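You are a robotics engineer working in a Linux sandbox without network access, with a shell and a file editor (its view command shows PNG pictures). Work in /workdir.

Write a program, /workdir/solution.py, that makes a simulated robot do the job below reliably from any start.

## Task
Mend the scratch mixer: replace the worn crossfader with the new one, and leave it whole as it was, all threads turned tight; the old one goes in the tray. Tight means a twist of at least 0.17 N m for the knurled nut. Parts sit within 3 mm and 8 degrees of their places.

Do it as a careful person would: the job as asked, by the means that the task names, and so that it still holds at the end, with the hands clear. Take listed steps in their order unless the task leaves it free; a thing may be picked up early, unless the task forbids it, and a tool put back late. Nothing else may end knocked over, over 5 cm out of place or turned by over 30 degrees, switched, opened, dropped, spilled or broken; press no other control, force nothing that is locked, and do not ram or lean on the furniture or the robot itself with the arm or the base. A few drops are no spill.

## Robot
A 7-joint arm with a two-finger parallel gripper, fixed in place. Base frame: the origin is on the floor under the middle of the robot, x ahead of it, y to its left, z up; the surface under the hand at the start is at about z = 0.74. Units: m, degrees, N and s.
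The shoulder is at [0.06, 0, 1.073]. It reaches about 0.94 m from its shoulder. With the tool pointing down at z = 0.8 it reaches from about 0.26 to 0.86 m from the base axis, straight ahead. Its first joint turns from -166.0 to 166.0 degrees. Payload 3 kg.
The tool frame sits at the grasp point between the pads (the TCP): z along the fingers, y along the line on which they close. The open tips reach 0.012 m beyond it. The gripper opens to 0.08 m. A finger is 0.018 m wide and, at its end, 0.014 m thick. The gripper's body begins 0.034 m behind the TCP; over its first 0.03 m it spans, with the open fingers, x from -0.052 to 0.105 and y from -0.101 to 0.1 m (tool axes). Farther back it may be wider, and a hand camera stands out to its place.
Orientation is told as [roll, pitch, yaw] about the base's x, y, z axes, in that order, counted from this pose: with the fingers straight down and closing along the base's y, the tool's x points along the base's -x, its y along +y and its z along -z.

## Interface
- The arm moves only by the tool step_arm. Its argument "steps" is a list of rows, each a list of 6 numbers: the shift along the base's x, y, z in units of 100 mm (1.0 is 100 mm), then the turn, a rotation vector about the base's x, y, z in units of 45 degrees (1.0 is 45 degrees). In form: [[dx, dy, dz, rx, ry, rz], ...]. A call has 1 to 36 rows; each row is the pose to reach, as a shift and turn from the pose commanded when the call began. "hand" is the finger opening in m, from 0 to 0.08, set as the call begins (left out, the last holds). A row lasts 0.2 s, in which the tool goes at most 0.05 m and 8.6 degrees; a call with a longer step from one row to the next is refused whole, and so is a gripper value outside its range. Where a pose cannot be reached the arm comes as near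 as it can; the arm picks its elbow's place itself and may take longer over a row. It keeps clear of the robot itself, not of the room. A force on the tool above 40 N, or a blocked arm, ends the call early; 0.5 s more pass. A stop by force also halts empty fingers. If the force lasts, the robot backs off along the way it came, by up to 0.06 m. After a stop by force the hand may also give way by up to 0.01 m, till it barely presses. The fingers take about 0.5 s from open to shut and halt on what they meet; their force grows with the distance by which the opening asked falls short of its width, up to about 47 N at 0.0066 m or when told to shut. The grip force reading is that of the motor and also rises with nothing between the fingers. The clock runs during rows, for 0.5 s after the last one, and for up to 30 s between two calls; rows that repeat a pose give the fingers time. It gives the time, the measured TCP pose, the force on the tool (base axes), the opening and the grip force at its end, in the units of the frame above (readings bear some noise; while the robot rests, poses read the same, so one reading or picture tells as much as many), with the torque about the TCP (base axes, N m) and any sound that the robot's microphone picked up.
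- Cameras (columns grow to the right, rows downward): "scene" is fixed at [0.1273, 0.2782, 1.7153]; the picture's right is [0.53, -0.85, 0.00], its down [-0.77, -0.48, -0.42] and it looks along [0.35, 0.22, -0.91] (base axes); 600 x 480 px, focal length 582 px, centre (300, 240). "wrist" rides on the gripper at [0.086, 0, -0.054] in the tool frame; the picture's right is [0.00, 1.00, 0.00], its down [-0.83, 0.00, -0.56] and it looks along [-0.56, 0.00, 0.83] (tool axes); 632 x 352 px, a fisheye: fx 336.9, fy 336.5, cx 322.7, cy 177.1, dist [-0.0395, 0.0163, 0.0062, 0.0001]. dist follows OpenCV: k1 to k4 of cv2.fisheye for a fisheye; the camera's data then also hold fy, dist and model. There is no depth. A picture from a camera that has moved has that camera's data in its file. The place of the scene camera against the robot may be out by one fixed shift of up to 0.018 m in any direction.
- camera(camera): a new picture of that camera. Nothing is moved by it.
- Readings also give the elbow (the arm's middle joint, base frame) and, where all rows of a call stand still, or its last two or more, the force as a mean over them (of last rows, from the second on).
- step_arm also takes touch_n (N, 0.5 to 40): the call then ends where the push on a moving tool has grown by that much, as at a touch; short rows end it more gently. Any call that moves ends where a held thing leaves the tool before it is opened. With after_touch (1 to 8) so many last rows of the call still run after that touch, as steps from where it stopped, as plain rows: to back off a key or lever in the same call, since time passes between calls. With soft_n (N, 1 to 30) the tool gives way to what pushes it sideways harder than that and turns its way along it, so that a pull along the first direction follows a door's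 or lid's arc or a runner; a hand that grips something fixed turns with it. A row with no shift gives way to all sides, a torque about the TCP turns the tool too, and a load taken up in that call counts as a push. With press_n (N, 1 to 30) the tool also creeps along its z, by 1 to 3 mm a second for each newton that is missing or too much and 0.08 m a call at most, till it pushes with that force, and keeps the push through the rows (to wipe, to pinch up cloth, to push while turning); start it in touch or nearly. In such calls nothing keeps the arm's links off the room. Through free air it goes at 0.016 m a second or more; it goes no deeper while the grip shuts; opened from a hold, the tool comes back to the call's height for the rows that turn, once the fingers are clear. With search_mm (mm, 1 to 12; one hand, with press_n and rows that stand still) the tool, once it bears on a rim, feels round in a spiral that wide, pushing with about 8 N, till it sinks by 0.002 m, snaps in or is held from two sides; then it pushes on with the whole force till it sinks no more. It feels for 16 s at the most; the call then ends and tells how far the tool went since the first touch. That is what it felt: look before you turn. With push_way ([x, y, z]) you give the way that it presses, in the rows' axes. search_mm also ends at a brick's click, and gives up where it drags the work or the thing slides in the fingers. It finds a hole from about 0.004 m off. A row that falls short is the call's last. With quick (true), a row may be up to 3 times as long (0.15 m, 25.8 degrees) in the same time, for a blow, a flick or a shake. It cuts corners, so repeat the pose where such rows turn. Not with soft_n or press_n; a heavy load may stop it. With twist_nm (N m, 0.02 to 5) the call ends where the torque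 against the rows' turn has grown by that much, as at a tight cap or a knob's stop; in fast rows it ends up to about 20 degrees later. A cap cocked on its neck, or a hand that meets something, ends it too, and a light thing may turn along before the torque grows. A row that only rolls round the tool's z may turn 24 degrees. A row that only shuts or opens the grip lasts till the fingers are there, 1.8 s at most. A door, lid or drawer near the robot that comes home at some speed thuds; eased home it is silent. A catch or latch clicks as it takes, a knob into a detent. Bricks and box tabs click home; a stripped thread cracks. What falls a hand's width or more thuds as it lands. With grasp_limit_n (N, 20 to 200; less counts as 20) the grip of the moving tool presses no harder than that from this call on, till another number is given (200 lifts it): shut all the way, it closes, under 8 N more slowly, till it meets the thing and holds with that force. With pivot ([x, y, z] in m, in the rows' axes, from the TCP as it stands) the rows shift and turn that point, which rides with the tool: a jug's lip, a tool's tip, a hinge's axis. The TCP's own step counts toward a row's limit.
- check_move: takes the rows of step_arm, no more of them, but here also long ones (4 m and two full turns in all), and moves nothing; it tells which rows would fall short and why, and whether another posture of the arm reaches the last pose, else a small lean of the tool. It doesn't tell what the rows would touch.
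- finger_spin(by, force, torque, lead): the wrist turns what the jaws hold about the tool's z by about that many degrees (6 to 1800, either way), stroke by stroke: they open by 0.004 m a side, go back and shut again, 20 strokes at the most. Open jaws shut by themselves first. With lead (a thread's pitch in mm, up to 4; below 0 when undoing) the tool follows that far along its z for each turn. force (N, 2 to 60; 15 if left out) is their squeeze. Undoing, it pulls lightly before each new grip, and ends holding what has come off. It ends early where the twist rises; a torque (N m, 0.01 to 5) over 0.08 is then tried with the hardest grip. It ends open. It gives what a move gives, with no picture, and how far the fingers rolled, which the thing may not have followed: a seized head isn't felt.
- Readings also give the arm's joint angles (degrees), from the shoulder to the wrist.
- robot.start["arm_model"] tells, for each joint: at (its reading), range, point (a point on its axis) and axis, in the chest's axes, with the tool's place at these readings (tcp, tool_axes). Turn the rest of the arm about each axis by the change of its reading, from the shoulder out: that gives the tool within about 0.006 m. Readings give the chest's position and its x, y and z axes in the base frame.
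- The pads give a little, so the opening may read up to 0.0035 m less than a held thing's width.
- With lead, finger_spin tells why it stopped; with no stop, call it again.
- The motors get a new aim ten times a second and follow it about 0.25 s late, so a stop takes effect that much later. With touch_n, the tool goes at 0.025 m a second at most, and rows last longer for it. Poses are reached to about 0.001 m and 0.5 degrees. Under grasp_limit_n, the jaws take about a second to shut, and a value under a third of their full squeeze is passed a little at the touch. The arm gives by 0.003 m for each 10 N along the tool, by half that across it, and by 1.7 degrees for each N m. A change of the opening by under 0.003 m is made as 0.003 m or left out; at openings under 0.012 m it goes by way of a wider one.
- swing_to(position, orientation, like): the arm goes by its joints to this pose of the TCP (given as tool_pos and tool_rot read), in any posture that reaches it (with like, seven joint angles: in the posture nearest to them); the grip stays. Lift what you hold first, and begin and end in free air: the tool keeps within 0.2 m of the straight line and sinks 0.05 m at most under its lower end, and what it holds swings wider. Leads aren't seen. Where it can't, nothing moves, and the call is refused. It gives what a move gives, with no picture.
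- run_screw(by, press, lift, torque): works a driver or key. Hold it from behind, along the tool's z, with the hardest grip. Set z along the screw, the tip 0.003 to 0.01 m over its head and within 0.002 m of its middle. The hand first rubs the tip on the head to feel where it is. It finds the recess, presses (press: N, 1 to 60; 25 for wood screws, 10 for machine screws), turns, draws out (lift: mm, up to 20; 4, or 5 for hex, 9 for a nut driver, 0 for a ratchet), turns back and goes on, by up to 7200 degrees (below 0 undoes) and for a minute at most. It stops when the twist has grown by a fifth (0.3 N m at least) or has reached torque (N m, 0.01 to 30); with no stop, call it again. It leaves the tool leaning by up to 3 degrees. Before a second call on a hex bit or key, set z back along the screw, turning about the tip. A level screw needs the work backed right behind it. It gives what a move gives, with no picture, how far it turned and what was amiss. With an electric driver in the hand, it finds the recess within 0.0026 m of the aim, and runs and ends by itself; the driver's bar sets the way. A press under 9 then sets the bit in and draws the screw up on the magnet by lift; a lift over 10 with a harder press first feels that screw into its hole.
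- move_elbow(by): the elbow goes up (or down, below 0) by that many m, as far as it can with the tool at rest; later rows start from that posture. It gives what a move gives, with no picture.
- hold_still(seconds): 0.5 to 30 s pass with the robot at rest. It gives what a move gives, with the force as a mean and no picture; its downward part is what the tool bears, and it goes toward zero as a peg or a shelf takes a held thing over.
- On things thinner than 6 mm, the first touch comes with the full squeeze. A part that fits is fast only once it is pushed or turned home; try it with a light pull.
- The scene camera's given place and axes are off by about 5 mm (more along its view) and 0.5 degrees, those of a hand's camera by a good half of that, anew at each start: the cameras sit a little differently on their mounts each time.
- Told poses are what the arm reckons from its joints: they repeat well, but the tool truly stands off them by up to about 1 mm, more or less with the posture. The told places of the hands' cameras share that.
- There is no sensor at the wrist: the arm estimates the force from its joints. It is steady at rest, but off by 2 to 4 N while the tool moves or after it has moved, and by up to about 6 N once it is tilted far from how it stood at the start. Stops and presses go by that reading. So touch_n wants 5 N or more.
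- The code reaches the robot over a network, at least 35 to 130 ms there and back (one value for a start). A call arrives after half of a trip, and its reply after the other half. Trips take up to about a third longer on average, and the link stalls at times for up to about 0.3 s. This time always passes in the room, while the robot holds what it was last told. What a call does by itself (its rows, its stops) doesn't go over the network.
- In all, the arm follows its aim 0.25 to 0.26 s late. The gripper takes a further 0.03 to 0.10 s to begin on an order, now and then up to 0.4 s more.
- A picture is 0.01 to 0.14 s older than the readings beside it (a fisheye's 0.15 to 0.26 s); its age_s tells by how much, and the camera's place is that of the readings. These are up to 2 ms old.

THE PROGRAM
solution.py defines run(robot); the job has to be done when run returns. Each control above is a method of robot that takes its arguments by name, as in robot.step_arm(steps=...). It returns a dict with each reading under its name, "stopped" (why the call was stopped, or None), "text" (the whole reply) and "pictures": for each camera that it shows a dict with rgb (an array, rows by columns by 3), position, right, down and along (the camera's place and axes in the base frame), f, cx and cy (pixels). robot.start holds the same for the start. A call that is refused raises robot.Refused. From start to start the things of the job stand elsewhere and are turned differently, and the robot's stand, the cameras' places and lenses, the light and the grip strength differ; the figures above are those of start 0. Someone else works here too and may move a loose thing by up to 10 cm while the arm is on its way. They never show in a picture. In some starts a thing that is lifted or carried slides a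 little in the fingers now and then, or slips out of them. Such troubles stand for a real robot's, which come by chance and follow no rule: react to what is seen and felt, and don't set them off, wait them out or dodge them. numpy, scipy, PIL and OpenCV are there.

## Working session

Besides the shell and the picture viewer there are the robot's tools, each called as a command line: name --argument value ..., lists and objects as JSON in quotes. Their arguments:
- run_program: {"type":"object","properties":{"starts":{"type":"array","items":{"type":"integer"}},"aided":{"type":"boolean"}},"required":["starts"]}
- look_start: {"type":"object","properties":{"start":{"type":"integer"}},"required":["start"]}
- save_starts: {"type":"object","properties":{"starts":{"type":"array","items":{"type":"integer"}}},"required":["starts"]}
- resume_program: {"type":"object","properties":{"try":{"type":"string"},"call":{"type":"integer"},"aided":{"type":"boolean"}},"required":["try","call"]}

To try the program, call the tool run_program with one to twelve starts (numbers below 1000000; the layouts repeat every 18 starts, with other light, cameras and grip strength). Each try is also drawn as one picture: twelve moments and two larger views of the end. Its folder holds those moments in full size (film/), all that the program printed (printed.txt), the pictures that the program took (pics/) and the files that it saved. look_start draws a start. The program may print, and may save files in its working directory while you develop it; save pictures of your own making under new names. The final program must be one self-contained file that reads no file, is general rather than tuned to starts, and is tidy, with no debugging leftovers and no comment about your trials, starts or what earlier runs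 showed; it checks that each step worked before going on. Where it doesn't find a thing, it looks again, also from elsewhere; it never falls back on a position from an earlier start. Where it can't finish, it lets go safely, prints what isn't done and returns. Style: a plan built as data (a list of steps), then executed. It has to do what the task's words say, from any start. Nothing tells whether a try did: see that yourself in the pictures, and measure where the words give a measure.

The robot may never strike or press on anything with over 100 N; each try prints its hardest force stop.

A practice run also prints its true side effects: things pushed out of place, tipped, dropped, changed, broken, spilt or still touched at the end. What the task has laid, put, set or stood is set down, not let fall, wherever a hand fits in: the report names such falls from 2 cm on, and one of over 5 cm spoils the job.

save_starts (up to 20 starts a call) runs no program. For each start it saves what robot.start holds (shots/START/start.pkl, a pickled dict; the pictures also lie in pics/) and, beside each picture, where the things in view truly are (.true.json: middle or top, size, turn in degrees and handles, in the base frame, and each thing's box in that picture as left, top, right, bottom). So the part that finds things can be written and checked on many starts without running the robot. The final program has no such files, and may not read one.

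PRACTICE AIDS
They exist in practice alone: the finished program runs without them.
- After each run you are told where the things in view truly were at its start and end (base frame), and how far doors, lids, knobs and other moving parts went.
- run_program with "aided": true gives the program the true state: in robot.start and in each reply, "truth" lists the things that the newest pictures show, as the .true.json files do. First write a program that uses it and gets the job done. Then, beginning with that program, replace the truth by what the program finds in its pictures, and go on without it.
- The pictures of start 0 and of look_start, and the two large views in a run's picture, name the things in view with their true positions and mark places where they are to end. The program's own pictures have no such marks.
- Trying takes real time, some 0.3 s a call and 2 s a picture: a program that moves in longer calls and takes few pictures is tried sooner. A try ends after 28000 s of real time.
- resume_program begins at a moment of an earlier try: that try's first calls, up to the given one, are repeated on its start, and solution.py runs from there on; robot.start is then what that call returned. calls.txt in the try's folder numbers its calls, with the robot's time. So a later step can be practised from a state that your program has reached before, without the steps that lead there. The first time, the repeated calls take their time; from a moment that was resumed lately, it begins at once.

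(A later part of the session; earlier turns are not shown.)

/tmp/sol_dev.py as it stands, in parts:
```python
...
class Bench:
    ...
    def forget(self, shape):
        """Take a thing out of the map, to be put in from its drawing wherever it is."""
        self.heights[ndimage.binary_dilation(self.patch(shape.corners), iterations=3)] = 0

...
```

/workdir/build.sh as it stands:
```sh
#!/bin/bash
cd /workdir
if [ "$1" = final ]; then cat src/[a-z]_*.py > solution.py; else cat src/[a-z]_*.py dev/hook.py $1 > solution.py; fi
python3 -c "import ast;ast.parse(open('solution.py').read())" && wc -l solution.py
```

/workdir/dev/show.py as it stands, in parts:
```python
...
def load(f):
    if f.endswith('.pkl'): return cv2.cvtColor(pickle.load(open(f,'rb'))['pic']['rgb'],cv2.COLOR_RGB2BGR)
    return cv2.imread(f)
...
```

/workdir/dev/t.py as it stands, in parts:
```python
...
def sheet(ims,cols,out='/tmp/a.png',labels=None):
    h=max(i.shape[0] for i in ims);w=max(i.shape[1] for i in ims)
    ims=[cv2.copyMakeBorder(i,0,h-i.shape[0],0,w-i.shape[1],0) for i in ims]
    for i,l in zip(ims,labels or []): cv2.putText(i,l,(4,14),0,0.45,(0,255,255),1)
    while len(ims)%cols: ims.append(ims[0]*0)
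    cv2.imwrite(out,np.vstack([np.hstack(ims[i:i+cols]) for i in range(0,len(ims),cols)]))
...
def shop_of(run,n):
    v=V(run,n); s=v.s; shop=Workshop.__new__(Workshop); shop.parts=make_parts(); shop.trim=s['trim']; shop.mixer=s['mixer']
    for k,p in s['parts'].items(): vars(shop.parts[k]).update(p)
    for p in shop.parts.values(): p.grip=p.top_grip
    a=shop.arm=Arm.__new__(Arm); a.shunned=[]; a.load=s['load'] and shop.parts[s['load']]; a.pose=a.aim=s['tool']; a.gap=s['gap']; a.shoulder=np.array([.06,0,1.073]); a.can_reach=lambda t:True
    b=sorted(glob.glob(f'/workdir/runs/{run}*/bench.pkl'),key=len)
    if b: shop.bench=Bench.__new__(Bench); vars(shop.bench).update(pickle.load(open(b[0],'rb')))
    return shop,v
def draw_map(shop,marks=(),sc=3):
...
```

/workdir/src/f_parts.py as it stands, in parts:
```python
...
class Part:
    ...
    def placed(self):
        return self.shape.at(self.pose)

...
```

View /workdir/runs/065_start1026/film.png

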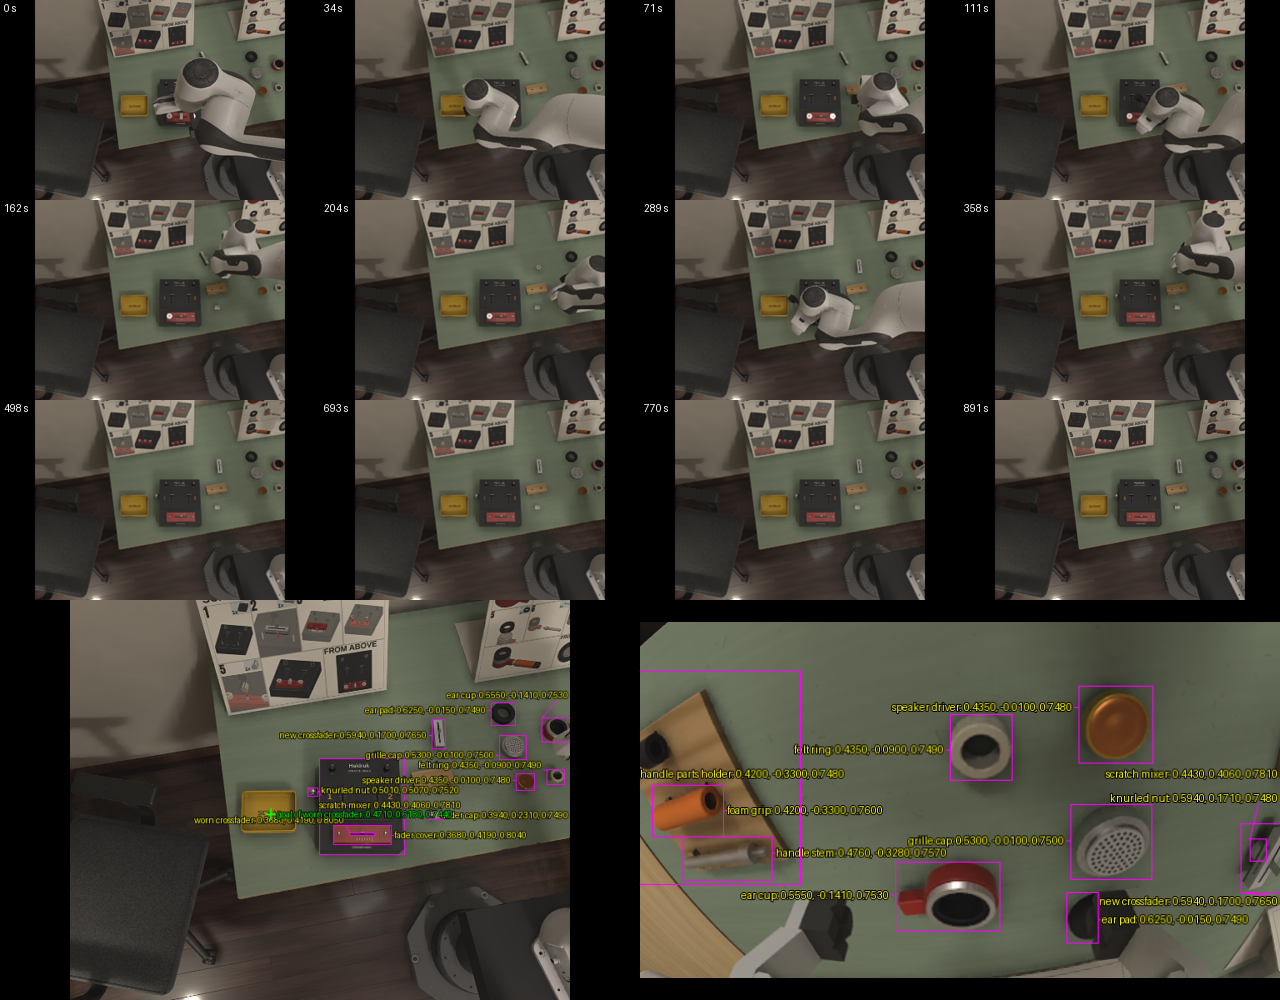

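View /workdir/runs/065_start1030/film.png

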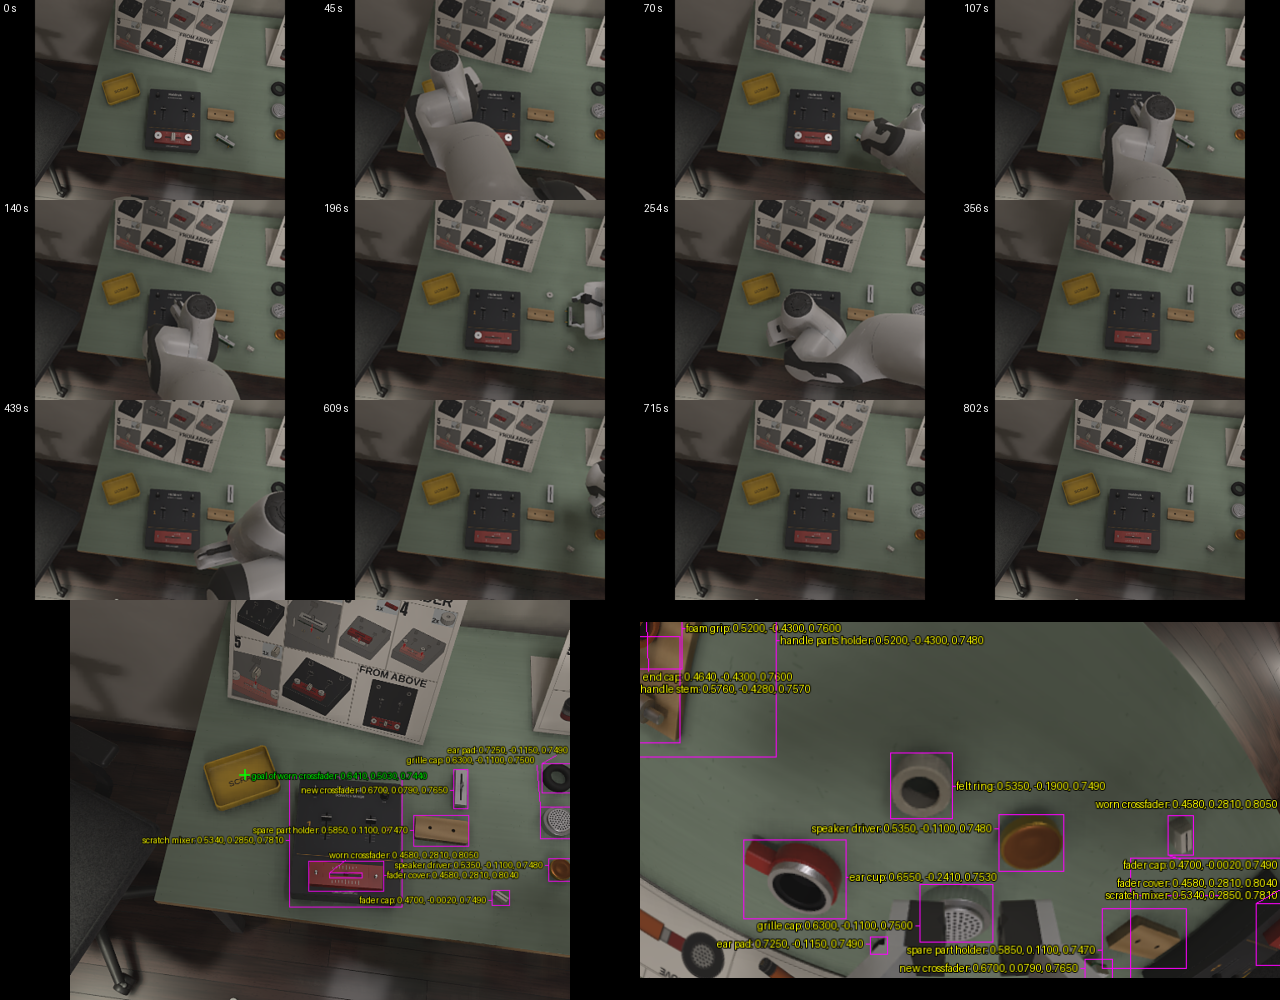

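```bash
cd /workdir; ls runs/065_start1026 runs/065_start1030; ls runs/065_start1026/pics | wc -l; sed -n 1,5p runs/065_start1026/calls.txt | cut -c1-250; cat dev/hook.py; cat dev/t.py | head -80; cat dev/res.py
```

```text
runs/065_start1026:
calls.txt
film
film.png
pics
printed.txt
solution.py

runs/065_start1030:
calls.txt
film
film.png
pics
printed.txt
solution.py
292
1 0.1 s camera
2 4.6 s step_arm
3 4.7 s camera
4 8.7 s step_arm
5 8.8 s camera


# ---- dev hook
import pickle, time, traceback, sys
LOG = open('log.txt', 'w', buffering=1)
DEV = dict(n=0, truth=[], t=0, views=0)
def log(*a): print(f"[{DEV['n']:3d} {DEV['t']:6.1f}]", *a, file=LOG)
def _f(p): return 'None' if p is None else '(%.1f %.1f %.1f yaw %.1f tilt %.1f)' % (*(p[:3, 3] * 1000), bearing(p[:3, 0]), angle_between(p[:3, 2], UP))
TN = {'cap': 'fader cap', 'cover': 'fader cover', 'worn fader': 'worn crossfader', 'new fader': 'new crossfader', 'tray': 'scrap tray', 'left nut': 'knurled nut', 'right nut': 'knurled nut', 'mixer': 'scratch mixer', 'holder': 'spare part holder'}
def _tr(name, near):
    c = [t for t in DEV['truth'] if t['name'] == TN[name]]
    if not c: return ''
    t = min(c, key=lambda t: np.linalg.norm(np.array(t.get('centre', t.get('top'))) - near))
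    p = np.array(t.get('centre', t.get('top')))
    return 'TRUE d=%s yaw %s tilt %s' % (np.round((near - p) * 1000, 1).tolist(), t.get('yaw'), t.get('tilt'))
def _mid(part, pose): return apply(pose, part.shape.middle())
class Spy:
    def __init__(s, r): s.r = r; s.start = r.start; s.Refused = r.Refused
    def __getattr__(s, name):
        def call(**kw):
            d = getattr(s.r, name)(**kw); DEV['n'] += 1; DEV['t'] = d.get('time_s', DEV['t'])
            if d.get('truth'): DEV['truth'] = d['truth']
            if name == 'camera': return d
            extra = [l for l in d['text'].split('\n') if not l.startswith(('chest', 'elbow', 'joint', 'time_s', 'tool_', 'contact_', 'moment', 'finger_gap', 'grip_force', 'every row', 'mean force'))]
            k = {a: b for a, b in kw.items() if a not in ('steps', 'quick', 'push_way', 'grasp_limit_n')}
            if name == 'check_move':
                if extra: log('   check', extra[0][:200])
            else: log('  ', name if name != 'step_arm' else f"x{len(kw['steps'])}", k or '', np.round(np.array(d['tool_pos']) * 1000, 1).tolist(), d['tool_rot'], 'F', d['contact_force'], 'gap %.1f' % (d['finger_gap'] * 1000), 'J', *np.int32(d['joint angles']), ' / '.join(x for x in extra if not x.startswith('stops so far')).replace('the force on the tool changed by as much as was asked; the commanded pose now lies on the row\'s line, as far along as the tool got', 'TOUCH')[:300])
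            return d
        return call
def _wrap(owner, name, after=None, before=None):
    orig = owner[name] if isinstance(owner, dict) else getattr(owner, name)
    def w(*a, **k):
        if before: before(*a, **k)
        r = orig(*a, **k)
        if after: after(r, *a, **k)
        return r
    if isinstance(owner, dict): owner[name] = w
    else: setattr(owner, name, w)
G = globals()
def _state(shop): return {k: v for k, v in vars(shop).items() if k not in ('arm', 'bench', 'parts')} | {'parts': {n: {k: getattr(p, k) for k in ('pose', 'hold', 'seated')} for n, p in shop.parts.items()}, 'load': shop.arm.load and shop.arm.load.name, 'tool': shop.arm.pose, 'gap': shop.arm.gap}
def _pic(r, arm, camera):
    DEV['views'] += 1
    pickle.dump(dict(pic=r, state=_state(DEV['shop']), truth=DEV['truth']), open('v%03d.pkl' % DEV['views'], 'wb'))
    log('   view', DEV['views'], camera)
_wrap(Arm, 'picture', _pic)
_wrap(Workshop, '__init__', lambda r, s, robot: DEV.update(shop=s))
_wrap(G, 'edge_fit', lambda r, *a, **k: DEV.setdefault('sup', []).append(round(r[1], 2)))
_wrap(G, 'recognise', lambda r, *a, **k: DEV.update(rec=r))
_mx = lambda s: _f(s.mixer) + ' ' + _tr('mixer', apply(s.mixer, (0, .076, .0415)))
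_wrap(Workshop, 'find_mixer', lambda r, s: log('found mixer %.2f' % DEV['rec'][0], _mx(s)))
_wrap(Workshop, 'track_mixer', lambda r, s, v: log('mixer', DEV['sup'][-1], _mx(s)))
_wrap(Workshop, 'calibrate', lambda r, s, v: log('calibrated', DEV['sup'][-1], _mx(s), np.round(s.trim[:3, 3] * 1000, 1), np.round(turn_between(np.eye(4), s.trim), 2)))
_wrap(Workshop, 'map_bench', lambda r, s, *a: pickle.dump(vars(s.bench), open('bench.pkl', 'wb')))
_wrap(Workshop, 'shows', lambda r, s, v, p, others=(): log('shows', p.name, r, '%.2f' % DEV['rec'][0], ['%.2f' % o[0] for o in others], _f(p.pose), p.pose is not None and _tr(p.name, _mid(p, p.pose))))
_wrap(Workshop, 'in_tray', lambda r, s, p: log('in tray', r))
_wrap(Workshop, 'sightings', lambda r, s, p, *a: log('sightings', p.name, [('%.2f' % sc, _f(po)) for sc, po in r]))
_wrap(Workshop, 'standoff', lambda r, s, p, v: log('standoff', p.name, '%.1f' % (r * 1000), DEV['sup'][-3:], _tr(p.name, _mid(p, s.seat_of(p)))))
_wrap(Workshop, 'see_hold', lambda r, s, p, v: log('in hand', p.name, r, DEV['sup'][-3:], 'off', np.round((place_of(p.hold) - place_of(inverse(p.grip.frame))) * 1000, 1), np.round(turn_between(inverse(p.grip.frame), p.hold), 1), _tr(p.name, _mid(p, s.arm.pose @ p.hold))))
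_wrap(Workshop, 'first_in_reach', lambda r, s, tools, costs, *a: log('none of cost %.2f' % min(costs)) if r is None else log('chose cost %.2f (best %.2f)' % (costs[r], min(costs)), _f(tools[r]), 'wind %.0f' % wind_of(tools[r])))
_wrap(G, 'attempt', None, lambda shop, title, *a: log('=====', title))
_init = Setback.__init__
Setback.__init__ = lambda s, m: (log('!!!!! SETBACK', m), _init(s, m))[1]
_run = run
def run(robot):
    t0 = time.process_time()
    try: _run(Spy(robot))
    except Exception:
        log(traceback.format_exc()); print(traceback.format_exc()[-600:])
    print('t=%.0f calls=%d cpu=%.0f' % (DEV['t'], DEV['n'], time.process_time() - t0))
_wrap(Arm, 'untwist', None, lambda a: (log('UNTWIST', a.reading['joint angles']), print('untwist', DEV['n'], a.reading['joint angles'])))
_wrap(Arm, 'elbow_is_out', lambda r, a: r and log('ELBOW OUT'))
import sys,pickle,json,time,glob
sys.path.insert(0,'/workdir/dev')
for _f in sorted(glob.glob('/workdir/src/[a-y]_*.py')): exec(compile(open(_f).read(),_f,'exec'))
def L(run,tag): return pickle.load(open(f'/workdir/runs/{run}/{tag}.pkl','rb'))
def toolpose(d):
    T=np.eye(4); T[:3,:3]=d['R']; T[:3,3]=d['p']; return T
def mkview(d,trim=np.eye(4)): return View(d['pic'],trim,draw_fingers(d['gap']).at(toolpose(d)))
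def tr(d,name): return [t for t in d['truth'] if t['name']==name]
def overlay(view,placed,sc=3,crop=True,pad=25,gain=None,screen=False):
    ch,n,st,s=edge_profiles(view,placed,6); uv=view.project(placed.points[ch])
    rgb=view.rgb-2; lo=np.zeros(2,int); hi=view.size
    if crop and len(uv): lo=np.maximum(uv.min(0)-pad,0).astype(int); hi=np.minimum(uv.max(0)+pad,view.size).astype(int)
    im=rgb[lo[1]:hi[1],lo[0]:hi[0]]; im=im*(gain or 200/np.percentile(im,99))
    if screen: im=im.copy(); im[view.hidden()[lo[1]:hi[1],lo[0]:hi[0]]]+=[0,0,50]
    if sc>20: sc=sc/max(im.shape[:2])
    im=cv2.resize(im.clip(0,255).astype(np.uint8)[...,::-1],None,fx=sc,fy=sc,interpolation=cv2.INTER_CUBIC)
    if len(uv):
        p,w=edge_peaks(st,s); sup=(w*np.exp(-.5*(p/1.2)**2)).max(1)
        for q,k in zip(uv,sup): cv2.circle(im,tuple(np.int32(((q-lo+.5)*sc-.5)*16)),16,(0,int(255*k),int(255*(1-k))),-1,cv2.LINE_AA,4)
    return im
def sheet(ims,cols,out='/tmp/a.png',labels=None):
    h=max(i.shape[0] for i in ims);w=max(i.shape[1] for i in ims)
    ims=[cv2.copyMakeBorder(i,0,h-i.shape[0],0,w-i.shape[1],0) for i in ims]
    for i,l in zip(ims,labels or []): cv2.putText(i,l,(4,14),0,0.45,(0,255,255),1)
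    while len(ims)%cols: ims.append(ims[0]*0)
    cv2.imwrite(out,np.vstack([np.hstack(ims[i:i+cols]) for i in range(0,len(ims),cols)]))
def whole(cap=True,nuts=True,cover=True):
    s=[draw_mixer(),draw_fader('rust','any').at(shift(z=.055))]
    if cover: s.append(draw_cover().at(shift(z=.055)))
    if nuts: s+=[draw_nut().at(shift(x,0,.073)) for x in (-.051,.051)]
    if cap: s.append(draw_cap().at(shift(z=.075)))
    return Shape.join(*s)
def fmt(p): return '%.2f %.2f %.2f yaw %.2f tilt %.2f'%(*(p[:3,3]*1000),bearing(p[:3,0]),angle_between(p[:3,2],UP))
def fmtt(t): return str(np.round(t[:3,3]*1000,2))+str(np.round(turn_between(np.eye(4),t),2))

def lying(t):
    u=heading(t['yaw']-90); c=np.array(t['centre'])-0.010*u; c[2]=.751
    return shift(*c)@turn(z=t['yaw'])@turn(x=90)
def truth(s):
    T = {}
    for c in ['scene', 'wrist']:
        for t in json.load(open(f'/workdir/shots/{s}/pics/000_{c}.true.json'))['things']: T[t['name']] = t
    return T
def start(s): return pickle.load(open(f'/workdir/shots/{s}/start.pkl', 'rb'))
def err(p,q,per=360): return 'none' if p is None else '%.1f/%.1f'%(apart(p[:3,3],q[:3,3])*1000,wrap(bearing(p[:3,0])-bearing(q[:3,0]),per))

def V(run,n):
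    d=pickle.load(open(sorted(glob.glob(f'/workdir/runs/{run}*/v{n:03d}.pkl'),key=len)[0],'rb')); s=d['state']
    v=View(d['pic'],s['trim'],draw_fingers(s['gap']).at(s['tool'])) if 'dist' in d['pic'] and d['pic'].get('model')=='fisheye' else View(d['pic'])
    v.d=d; v.s=s; return v
def shop_of(run,n):
    v=V(run,n); s=v.s; shop=Workshop.__new__(Workshop); shop.parts=make_parts(); shop.trim=s['trim']; shop.mixer=s['mixer']
    for k,p in s['parts'].items(): vars(shop.parts[k]).update(p)
    for p in shop.parts.values(): p.grip=p.top_grip
    a=shop.arm=Arm.__new__(Arm); a.shunned=[]; a.load=s['load'] and shop.parts[s['load']]; a.pose=a.aim=s['tool']; a.gap=s['gap']; a.shoulder=np.array([.06,0,1.073]); a.can_reach=lambda t:True
    b=sorted(glob.glob(f'/workdir/runs/{run}*/bench.pkl'),key=len)
    if b: shop.bench=Bench.__new__(Bench); vars(shop.bench).update(pickle.load(open(b[0],'rb')))
    return shop,v
def draw_map(shop,marks=(),sc=3):
    h=np.max([shop.bench.heights,*map(shop.bench.heights_of,shop.things())],0); im=np.zeros(h.shape+(3,),np.uint8); im[shop.bench.table]=(60,90,60)
    im[h>0]=cv2.applyColorMap(np.uint8(np.clip(h/.1,0,1)*255),cv2.COLORMAP_JET)[h>0]
    im=cv2.resize(im,None,fx=sc,fy=sc,interpolation=cv2.INTER_NEAREST)
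    for pts,col in marks:
        for p in pts: q=((p[:2]-shop.bench.corner)/shop.bench.CELL+.5)*sc; cv2.circle(im,(int(q[1]),int(q[0])),1,col,-1)
    a=shop.bench.cells(np.array([.15,-.45]))*sc; b=shop.bench.cells(np.array([1.0,.85]))*sc
    return im[a[0]:b[0],a[1]:b[1]][::-1,::-1].copy()

# ---- dev: go on from a saved view
CASES = {491.8: ('059_start104', 63, 'put the cover back', 5)}
def run(robot):
    RUN, VIEW, STEP, COUNT = CASES[min(CASES, key=lambda t: abs(t - robot.start['time_s']))]
    robot.start.setdefault("arm_model", {"point": [[0.06, 0, 0]] * 2})
    shop = Workshop(Spy(robot))
    s = pickle.load(open(f'/workdir/runs/{RUN}/v{VIEW:03d}.pkl', 'rb'))['state']
    shop.trim, shop.mixer = s['trim'], s['mixer']
    for k, p in s['parts'].items(): vars(shop.parts[k]).update(p); shop.parts[k].grip = shop.parts[k].top_grip
    shop.bench = Bench.__new__(Bench); vars(shop.bench).update(pickle.load(open(f'/workdir/runs/{RUN}/bench.pkl', 'rb')))
    for n in 'holder', 'tray': shop.bench.forget(shop.parts[n].placed())
    pickle.dump(vars(shop.bench), open('bench.pkl', 'wb'))
    i = [p[0] for p in PLAN].index(STEP)
    withdraw(shop.arm)
    for step in PLAN[i:i + COUNT]:
        try: print(step[0], attempt(shop, *step))
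        except Exception: print(traceback.format_exc()[-700:])
```

```bash
cd /workdir && cp solution.py old/final_065.py && ./build.sh; grep -l "slipped" runs/*/printed.txt | wc -l; for f in $(grep -l "slipped" runs/0[2-6]*/printed.txt); do d=$(dirname $f); if ! grep -q "inject\|DROP" $d/solution.py; then echo "$(basename $d): $(grep slipped $f | tr '\n' ';' | cut -c1-220) $(grep -c 'Not done' $f)"; fi; done; cat dev/inject.py
```

```text
1839 solution.py
77
024_start22: undo the left nut: the left nut slipped out of the fingers; 0
024_start23: do the right nut up tight: the right nut slipped out of the fingers;push the cap on: the cap slipped out of the fingers; 0
027_start33: push the cap on: the cap slipped out of the fingers; 0
027_start34: stand the new fader up: the new fader slipped out of the fingers;do the right nut up tight: the right nut slipped out of the fingers;do the right nut up tight: the right nut slipped out of the fingers; 1
030_start33: put the cover back: the cover slipped out of the fingers; 0
030_start34: plug in the new fader: the new fader slipped out of the fingers; 0
030_start38: put the cover back: the cover slipped out of the fingers; 0
033_start46: do the left nut up tight: the left nut slipped out of the fingers; 0
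033_start52: stand the new fader up: the new fader slipped out of the fingers;do the right nut up tight: the right nut slipped out of the fingers; 0
033_start54: undo the left nut: the left nut slipped out of the fingers; 0
038_start69: stand the new fader up: the new fader slipped out of the fingers; 1
042_start80: undo the right nut: the right nut slipped out of the fingers;undo the right nut: the right nut slipped out of the fingers;stand the new fader up: the new fader slipped out of the fingers; 0
042_start82: stand the new fader up: the new fader slipped out of the fingers;stand the new fader up: the new fader slipped out of the fingers; 0
042_start85: push the cap on: the cap slipped out of the fingers; 0
045_start1002: do the right nut up tight: the right nut slipped out of the fingers; 1
045_start1007: stand the new fader up: the new fader slipped out of the fingers; 0
046_start1002: undo the right nut: the right nut slipped out of the fingers;undo the right nut: the right nut slipped out of the fingers;stand the new fader up: the new fader slipped out of the fingers; 0
056_start94: undo the right nut: the right nut slipped out of the fingers;undo the right nut: the right nut slipped out of the fingers;undo the right nut: the right nut slipped out of the fingers;undo the right nut: the right nut sli 0
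060_start1012: put the worn fader in the tray: the worn fader slipped out of the fingers; 0
060_start1020: undo the right nut: the right nut slipped out of the fingers; 0
065_start1026: undo the left nut: the left nut slipped out of the fingers; 1
065_start1027: stand the new fader up: the new fader slipped out of the fingers; 0
065_start1028: stand the new fader up: the new fader slipped out of the fingers;put the cover back: the cover slipped out of the fingers;do the left nut up tight: the left nut slipped out of the fingers; 0
065_start1030: undo the left nut: the left nut slipped out of the fingers; 1
065_start1031: put the worn fader in the tray: the worn fader slipped out of the fingers; 0

# ---- dev fault injection: open the fingers now and then while carrying
import os
SEED, RATE, MOST = 23, 0.11, 4
_follow = Arm.follow
def follow(arm, poses, **options):
    if 'rng' not in DEV: DEV.update(rng=np.random.default_rng(SEED + int(abs(arm.pose[:3, 3] @ [1e4, 1e6, 1e5]))), drops=0)
    rng = DEV['rng']
    if arm.load and len(poses) > 2 and 'hand' not in options and DEV['drops'] < MOST and rng.random() < RATE * (0.15 if arm.load.name == "new fader" else 2 if arm.load.name == "cover" else 1):
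        k = int(rng.integers(1, len(poses) - 1)); DEV['drops'] += 1
        if not _follow(arm, poses[:k], **options): return False
        part = arm.load; log('>>>>> DROP', part.name, _f(arm.pose @ part.hold))
        o = {a: b for a, b in options.items() if a == 'quick'}
        _follow(arm, [poses[k]], hand=min(0.08, part.grip.width + 0.02), grasp_limit_n=200, **o)
        arm.note(dict(tool_rot=LAST['tool_rot'], tool_pos=LAST['tool_pos'], finger_gap=0.0, text='', stopped='x'))
    return _follow(arm, poses, **options)
Arm.follow = follow
LAST = {}
_wrap(Arm, 'note', None, lambda a, reply, *r: LAST.update(reply))
_unload = Arm.unload
def unload(arm):
    if arm.gap == 0.0: arm.gap = 0.079
    return _unload(arm)
Arm.unload = unload
```

run_program --starts '[1026,1030]'

```text
start 1026: the program ran to its end; ended at 746 s after 404 calls; force stops 0; side effects: none; picture: runs/066_start1026/film.png
truly, at the start (base frame, m): scratch mixer middle [0.443, 0.406, 0.781], turned -101.0 degrees; fader cover middle [0.369, 0.42, 0.804], turned -101.0 degrees; fader cap middle [0.369, 0.42, 0.824], turned -101.0 degrees; new crossfader middle [0.658, 0.228, 0.751], turned 13.0 degrees; knurled nut middle [0.378, 0.47, 0.82], turned -101.0 degrees; knurled nut middle [0.359, 0.37, 0.82], turned -101.0 degrees; worn crossfader middle [0.369, 0.42, 0.805], turned -101.0 degrees; scrap tray top [0.471, 0.618, 0.744], turned -100.0 degrees; scratch mixer channel one fader middle [0.48, 0.44, 0.801], slid to 0.036 (shut 0.0, open 0.045); scratch mixer channel two fader middle [0.465, 0.361, 0.801], slid to 0.036 (shut 0.0, open 0.045); scratch mixer channel one gain knob middle [0.536, 0.454, 0.803], turned to 0.0 degrees (shut -140.0, open 140.0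); scratch mixer channel two gain knob middle [0.512, 0.328, 0.803], turned to 0.0 degrees (shut -140.0, open 140.0); tray middle [0.471, 0.618, 0.752], turned -100.0 degrees; spare part holder middle [0.485, 0.21, 0.747], turned -90.0 degrees
truly, at the end (base frame, m): scratch mixer middle [0.443, 0.404, 0.781], turned -100.0 degrees; fader cover middle [0.368, 0.417, 0.804], turned -100.0 degrees; fader cap middle [0.368, 0.418, 0.823], turned -100.0 degrees; new crossfader middle [0.368, 0.418, 0.805], turned -100.0 degrees; knurled nut middle [0.377, 0.468, 0.82], turned 176.0 degrees; knurled nut middle [0.359, 0.367, 0.82], turned -158.0 degrees; worn crossfader middle [0.461, 0.596, 0.759], turned -60.0 degrees; scrap tray top [0.472, 0.618, 0.744], turned -100.0 degrees; scratch mixer channel two fader middle [0.465, 0.359, 0.801], slid to 0.036 (shut 0.0, open 0.045); scratch mixer channel two gain knob middle [0.512, 0.326, 0.803], turned to 0.0 degrees (shut -140.0, open 140.0); scratch mixer channel one fader middle [0.479, 0.438, 0.801], slid to 0.036 (shut 0.0, open 0.045); spare part holder middle [0.485, 0.21, 0.747], turned -90.0 degrees; scratch mixer channel one gain knob middle [0.535, 0.452, 0.803], turned to 0.0 degrees (shut -140.0, open 140.0)
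truly, parts that move: scratch mixer channel one fader slides from 0 (shut) to 45 (open) mm: 36 at the start, 36 to 36 on the way, 36 at the end; scratch mixer channel two fader slides from 0 (shut) to 45 (open) mm: 36 at the start, 36 to 36 on the way, 36 at the end; scratch mixer channel one gain knob turns from -140 (shut) to 140 (open) degrees: 0 at the start, 0 to 0 on the way, 0 at the end; scratch mixer channel two gain knob turns from -140 (shut) to 140 (open) degrees: 0 at the start, 0 to 0 on the way, 0 at the end
put the cover back: the cover is no longer where it was
Done: the new fader is in, the mixer is whole and the worn fader is in the tray.
t=746 calls=404 cpu=61

start 1030: the program ran to its end; ended at 680 s after 374 calls; force stops 0; side effects: none; picture: runs/066_start1030/film.png
truly, at the start (base frame, m): scratch mixer middle [0.534, 0.285, 0.781], turned -87.0 degrees; fader cover middle [0.458, 0.281, 0.804], turned -87.0 degrees; fader cap middle [0.458, 0.281, 0.824], turned -87.0 degrees; new crossfader middle [0.489, 0.091, 0.751], turned 64.0 degrees; knurled nut middle [0.455, 0.332, 0.82], turned -87.0 degrees; knurled nut middle [0.461, 0.23, 0.82], turned -87.0 degrees; worn crossfader middle [0.458, 0.281, 0.805], turned -87.0 degrees; scrap tray top [0.641, 0.503, 0.744], turned -62.0 degrees
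truly, at the end (base frame, m): scratch mixer middle [0.532, 0.284, 0.781], turned -87.0 degrees; fader cover middle [0.457, 0.281, 0.804], turned -86.0 degrees; fader cap middle [0.457, 0.28, 0.823], turned -87.0 degrees; new crossfader middle [0.457, 0.28, 0.805], turned -87.0 degrees; knurled nut middle [0.454, 0.331, 0.82], turned -133.0 degrees; knurled nut middle [0.46, 0.229, 0.82], turned -157.0 degrees; worn crossfader middle [0.648, 0.495, 0.764], turned -105.0 degrees; scrap tray top [0.641, 0.503, 0.744], turned -62.0 degrees; scratch mixer channel two fader middle [0.564, 0.246, 0.801], slid to 0.036 (shut 0.0, open 0.045); scratch mixer channel one fader middle [0.56, 0.326, 0.801], slid to 0.036 (shut 0.0, open 0.045); scratch mixer channel two gain knob middle [0.618, 0.225, 0.803], turned to -0.0 degrees (shut -140.0, open 140.0); scratch mixer channel one gain knob middle [0.611, 0.353, 0.803], turned to -0.0 degrees (shut -140.0, open 140.0); spare part holder middle [0.585, 0.11, 0.747], turned -90.0 degrees
truly, parts that move: scratch mixer channel one fader slides from 0 (shut) to 45 (open) mm: 36 at the start, 36 to 36 on the way, 36 at the end; scratch mixer channel two fader slides from 0 (shut) to 45 (open) mm: 36 at the start, 36 to 36 on the way, 36 at the end; scratch mixer channel one gain knob turns from -140 (shut) to 140 (open) degrees: 0 at the start, 0 to 0 on the way, -0 at the end; scratch mixer channel two gain knob turns from -140 (shut) to 140 (open) degrees: 0 at the start, 0 to 0 on the way, -0 at the end
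Done: the new fader is in, the mixer is whole and the worn fader is in the tray.
t=680 calls=374 cpu=48
```

```bash
cd /workdir && ls runs/065_start1026/pics | head -5 && cat runs/065_start1026/pics/$(ls runs/065_start1026/pics | grep json | sed -n 30p) && python3 - <<'E'
import json,glob,numpy as np
for run in ('065_start1026','065_start1030'):
    calls={int(l.split()[0]):l.split() for l in open(f'runs/{run}/calls.txt')}
    print(run)
    for f in sorted(glob.glob(f'runs/{run}/pics/*.json'))[22:62]:
        d=json.load(open(f)); print(f.split('/')[-1], np.round(d['position'],3), np.round(d['along'],2))
E
```

```text
000_scene.json
000_scene.png
000_wrist.json
000_wrist.png
001_scene.json
{"position": [0.3489, 0.0872, 0.8744], "right": [-0.2617, 0.9651, 0.0087], "down": [0.7928, 0.2098, 0.5722], "along": [0.5505, 0.1567, -0.82], "f": 336.9, "cx": 322.7, "cy": 177.1, "fy": 336.5, "dist": [-0.0395, 0.0163, 0.0062, 0.0001], "model": "fisheye", "age_s": 0.175}065_start1026
104_wrist.json [0.572 0.087 0.866] [ 0.15  0.54 -0.83]
107_wrist.json [0.563 0.13  0.919] [ 0.25  0.51 -0.83]
111_wrist.json [0.574 0.209 0.876] [ 0.55  0.13 -0.83]
116_wrist.json [0.564 0.129 0.919] [ 0.25  0.51 -0.83]
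120_wrist.json [0.556 0.246 0.876] [ 0.53  0.19 -0.83]
124_wrist.json [0.555 0.247 0.821] [ 0.53  0.2  -0.83]
130_wrist.json [0.35  0.087 0.876] [ 0.55  0.16 -0.82]
136_wrist.json [0.349 0.087 0.874] [ 0.55  0.16 -0.82]
139_wrist.json [0.389 0.033 0.92 ] [ 0.29  0.48 -0.83]
142_wrist.json [0.432 0.116 0.913] [-0.08  0.29 -0.95]
147_wrist.json [0.431 0.116 0.858] [-0.07  0.29 -0.95]
153_wrist.json [0.552 0.094 0.92 ] [ 0.27  0.49 -0.83]
157_wrist.json [0.576 0.063 0.81 ] [ 0.16  0.94 -0.29]
162_wrist.json [0.577 0.064 0.811] [ 0.16  0.94 -0.29]
164_wrist.json [0.362 0.385 0.923] [ 0.11  0.55 -0.83]
200_wrist.json [0.362 0.384 0.923] [ 0.11  0.55 -0.83]
203_wrist.json [0.387 0.384 0.92 ] [-0.06  0.56 -0.83]
207_wrist.json [0.36  0.35  0.995] [ 0.09  0.55 -0.83]
210_wrist.json [0.354 0.329 0.92 ] [-0.05  0.56 -0.83]
213_wrist.json [0.351 0.318 0.919] [-0.04  0.56 -0.83]
216_wrist.json [0.472 0.394 0.995] [-0.44  0.35 -0.83]
220_wrist.json [0.34 0.26 0.92] [-0.    0.56 -0.83]
222_wrist.json [0.237 0.189 1.144] [ 0.44  0.35 -0.83]
225_wrist.json [0.536 0.094 0.919] [ 0.27  0.49 -0.83]
228_wrist.json [0.494 0.145 0.92 ] [ 0.54  0.16 -0.83]
232_wrist.json [0.585 0.086 0.919] [ 0.28  0.49 -0.83]
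234_wrist.json [0.084 0.291 1.145] [ 0.16  0.54 -0.83]
237_wrist.json [0.467 0.39  0.92 ] [-0.    0.56 -0.83]
240_wrist.json [0.4   0.498 0.92 ] [-0.11  0.55 -0.83]
243_wrist.json [-0.071  0.294  1.144] [-0.13  0.54 -0.83]
247_wrist.json [0.303 0.019 1.145] [ 0.56  0.04 -0.83]
249_wrist.json [ 0.272 -0.136  1.145] [ 0.51 -0.25 -0.83]
252_wrist.json [ 0.444 -0.074  0.92 ] [ 0.41  0.38 -0.83]
255_wrist.json [ 0.364 -0.145  0.919] [ 0.48  0.31 -0.82]
259_wrist.json [ 0.349 -0.16   0.919] [ 0.42  0.33 -0.85]
260_wrist.json [ 0.349 -0.16   0.919] [ 0.42  0.33 -0.85]
268_wrist.json [ 0.373 -0.166  0.92 ] [ 0.49  0.28 -0.83]
271_wrist.json [ 0.374 -0.187  0.918] [ 0.26  0.46 -0.85]
272_wrist.json [ 0.374 -0.187  0.918] [ 0.27  0.46 -0.85]
281_wrist.json [ 0.38  -0.172  0.919] [ 0.49  0.27 -0.83]
065_start1030
105_wrist.json [0.441 0.021 0.92 ] [ 0.32  0.46 -0.83]
108_wrist.json [0.449 0.014 0.876] [ 0.25  0.51 -0.83]
113_wrist.json [0.45  0.015 0.821] [ 0.24  0.5  -0.83]
121_wrist.json [0.504 0.003 0.876] [ 0.57 -0.   -0.82]
127_wrist.json [0.504 0.002 0.875] [ 0.56  0.   -0.83]
130_wrist.json [ 0.531 -0.061  0.92 ] [ 0.39  0.4  -0.83]
134_wrist.json [0.591 0.009 0.914] [-0.    0.31 -0.95]
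138_wrist.json [0.591 0.01  0.859] [-0.    0.3  -0.95]
145_wrist.json [0.618 0.01  0.919] [ 0.35  0.44 -0.83]
148_wrist.json [ 0.671 -0.028  0.81 ] [-0.    0.95 -0.31]
153_wrist.json [ 0.671 -0.028  0.81 ] [-0.    0.95 -0.31]
156_wrist.json [0.461 0.246 0.924] [-0.03  0.56 -0.83]
192_wrist.json [0.46  0.245 0.923] [-0.03  0.56 -0.83]
195_wrist.json [0.443 0.246 0.92 ] [ 0.09  0.55 -0.83]
198_wrist.json [0.408 0.222 0.995] [ 0.22  0.52 -0.83]
201_wrist.json [0.41  0.176 0.92 ] [ 0.13  0.54 -0.83]
204_wrist.json [0.527 0.235 0.994] [-0.33  0.45 -0.83]
208_wrist.json [0.472 0.27  0.92 ] [ 0.08  0.55 -0.83]
211_wrist.json [0.418 0.204 0.92 ] [ 0.11  0.55 -0.83]
213_wrist.json [0.283 0.112 1.144] [ 0.52  0.21 -0.83]
216_wrist.json [0.602 0.01  0.919] [ 0.35  0.44 -0.83]
220_wrist.json [0.594 0.003 0.92 ] [ 0.35  0.44 -0.83]
222_wrist.json [0.167 0.254 1.144] [ 0.31  0.47 -0.83]
225_wrist.json [0.579 0.384 0.918] [ 0.06  0.56 -0.83]
228_wrist.json [0.508 0.156 0.92 ] [ 0.2   0.52 -0.83]
233_wrist.json [0.02  0.303 1.144] [ 0.03  0.57 -0.82]
237_wrist.json [ 0.296 -0.07   1.144] [ 0.55 -0.13 -0.83]
239_wrist.json [ 0.22  -0.209  1.144] [ 0.41 -0.39 -0.83]
242_wrist.json [ 0.461 -0.227  0.919] [ 0.5   0.24 -0.83]
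246_wrist.json [ 0.444 -0.248  0.914] [ 0.46  0.3  -0.84]
247_wrist.json [ 0.444 -0.248  0.914] [ 0.46  0.3  -0.84]
255_wrist.json [ 0.43 -0.24  0.92] [ 0.52  0.22 -0.83]
258_wrist.json [ 0.435 -0.251  0.913] [ 0.46  0.31 -0.83]
259_wrist.json [ 0.435 -0.251  0.913] [ 0.46  0.31 -0.83]
268_wrist.json [ 0.427 -0.242  0.919] [ 0.52  0.22 -0.83]
271_wrist.json [ 0.388 -0.224  0.995] [ 0.56  0.07 -0.83]
274_wrist.json [ 0.538 -0.162  0.919] [ 0.46  0.32 -0.83]
278_wrist.json [ 0.576 -0.146  0.92 ] [ 0.45  0.33 -0.83]
281_wrist.json [ 0.406 -0.296  0.995] [ 0.21  0.52 -0.83]
284_wrist.json [ 0.461 -0.228  0.919] [ 0.51  0.24 -0.83]
```

```bash
cd /workdir && cat > /tmp/sh.py <<'E'
import sys; exec(open('/workdir/dev/t.py').read())
run=sys.argv[1]; ns=sys.argv[2:]
ims=[cv2.resize(cv2.convertScaleAbs(cv2.imread(f'/workdir/runs/{run}/pics/{int(n):03d}_wrist.png'),alpha=1.4),None,fx=.8,fy=.8,interpolation=cv2.INTER_AREA) for n in ns]
sheet(ims,3,labels=ns)
E
python3 /tmp/sh.py 065_start1026 203 207 210 213 216 220 222 234 237 240 243 255; sed -n 194,204p runs/065_start1026/calls.txt; sed -n 186,196p runs/065_start1030/calls.txt
```

```text
194 354.9 s camera
195 357.8 s check_move
196 359.1 s step_arm
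197 359.2 s camera
198 364.4 s step_arm
199 364.5 s camera
200 368.1 s check_move
201 370.5 s step_arm
202 370.6 s camera
203 371.7 s check_move
204 373.6 s step_arm
186 338.4 s camera
187 343.5 s step_arm
188 343.5 s camera
189 347.2 s check_move
190 349.9 s step_arm
191 349.9 s camera
192 350.1 s check_move
193 352.4 s step_arm
194 352.5 s camera
195 356.1 s step_arm
196 357.7 s move_elbow
```

View /tmp/a.png

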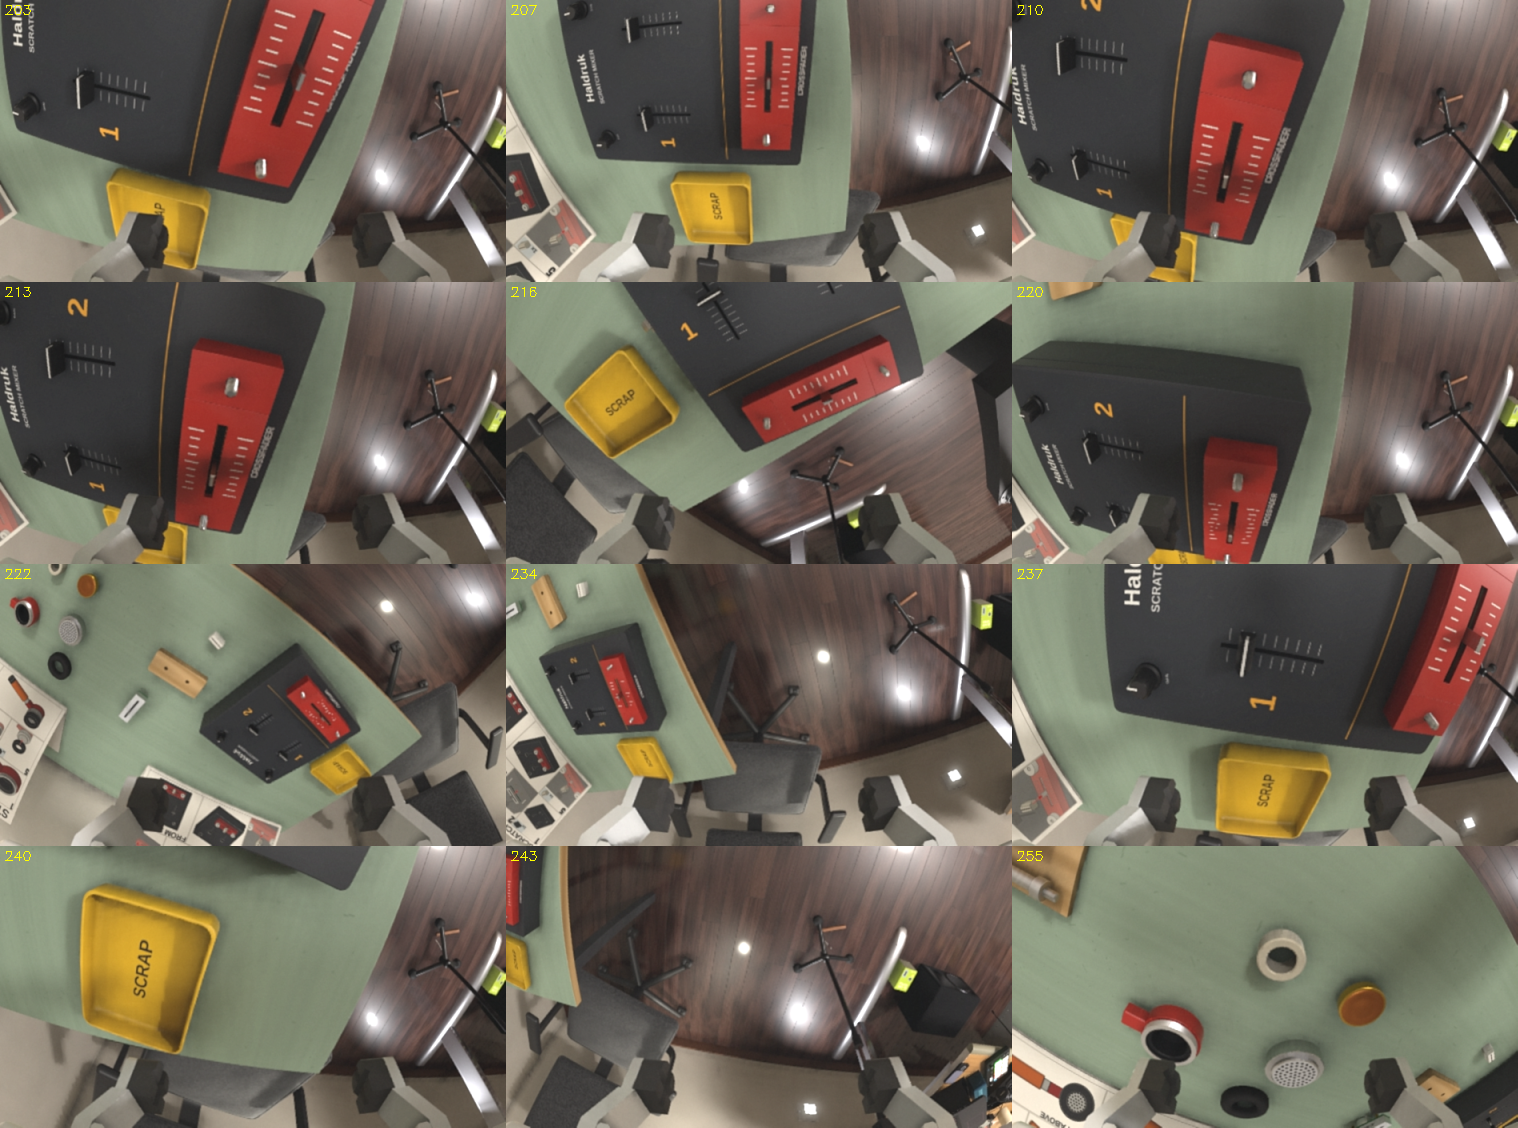

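```bash
cd /workdir && cat > /tmp/m.py <<'E'
exec(open('/workdir/dev/t.py').read())
runs=['066_start1026','066_start1030']+sorted(r.split('/')[-1] for r in glob.glob('/workdir/runs/064_*'))[:4]
ims=[]
for r in runs:
    shop,v=shop_of(r,20)
    for n in 'holder','tray','new fader':
        if shop.parts[n].pose is not None: shop.bench.forget(shop.parts[n].placed())
    cl=ndimage.binary_erosion(ndimage.binary_fill_holes((shop.bench.heights>0)&shop.bench.table),iterations=2)
    pts=shop.bench.corner+shop.bench.CELL*np.argwhere(cl)
    ims.append(draw_map(shop,[(pts,(255,255,255))],sc=2))
sheet(ims,3,labels=runs)
E
python3 /tmp/m.py
```

```text
(no output)
```

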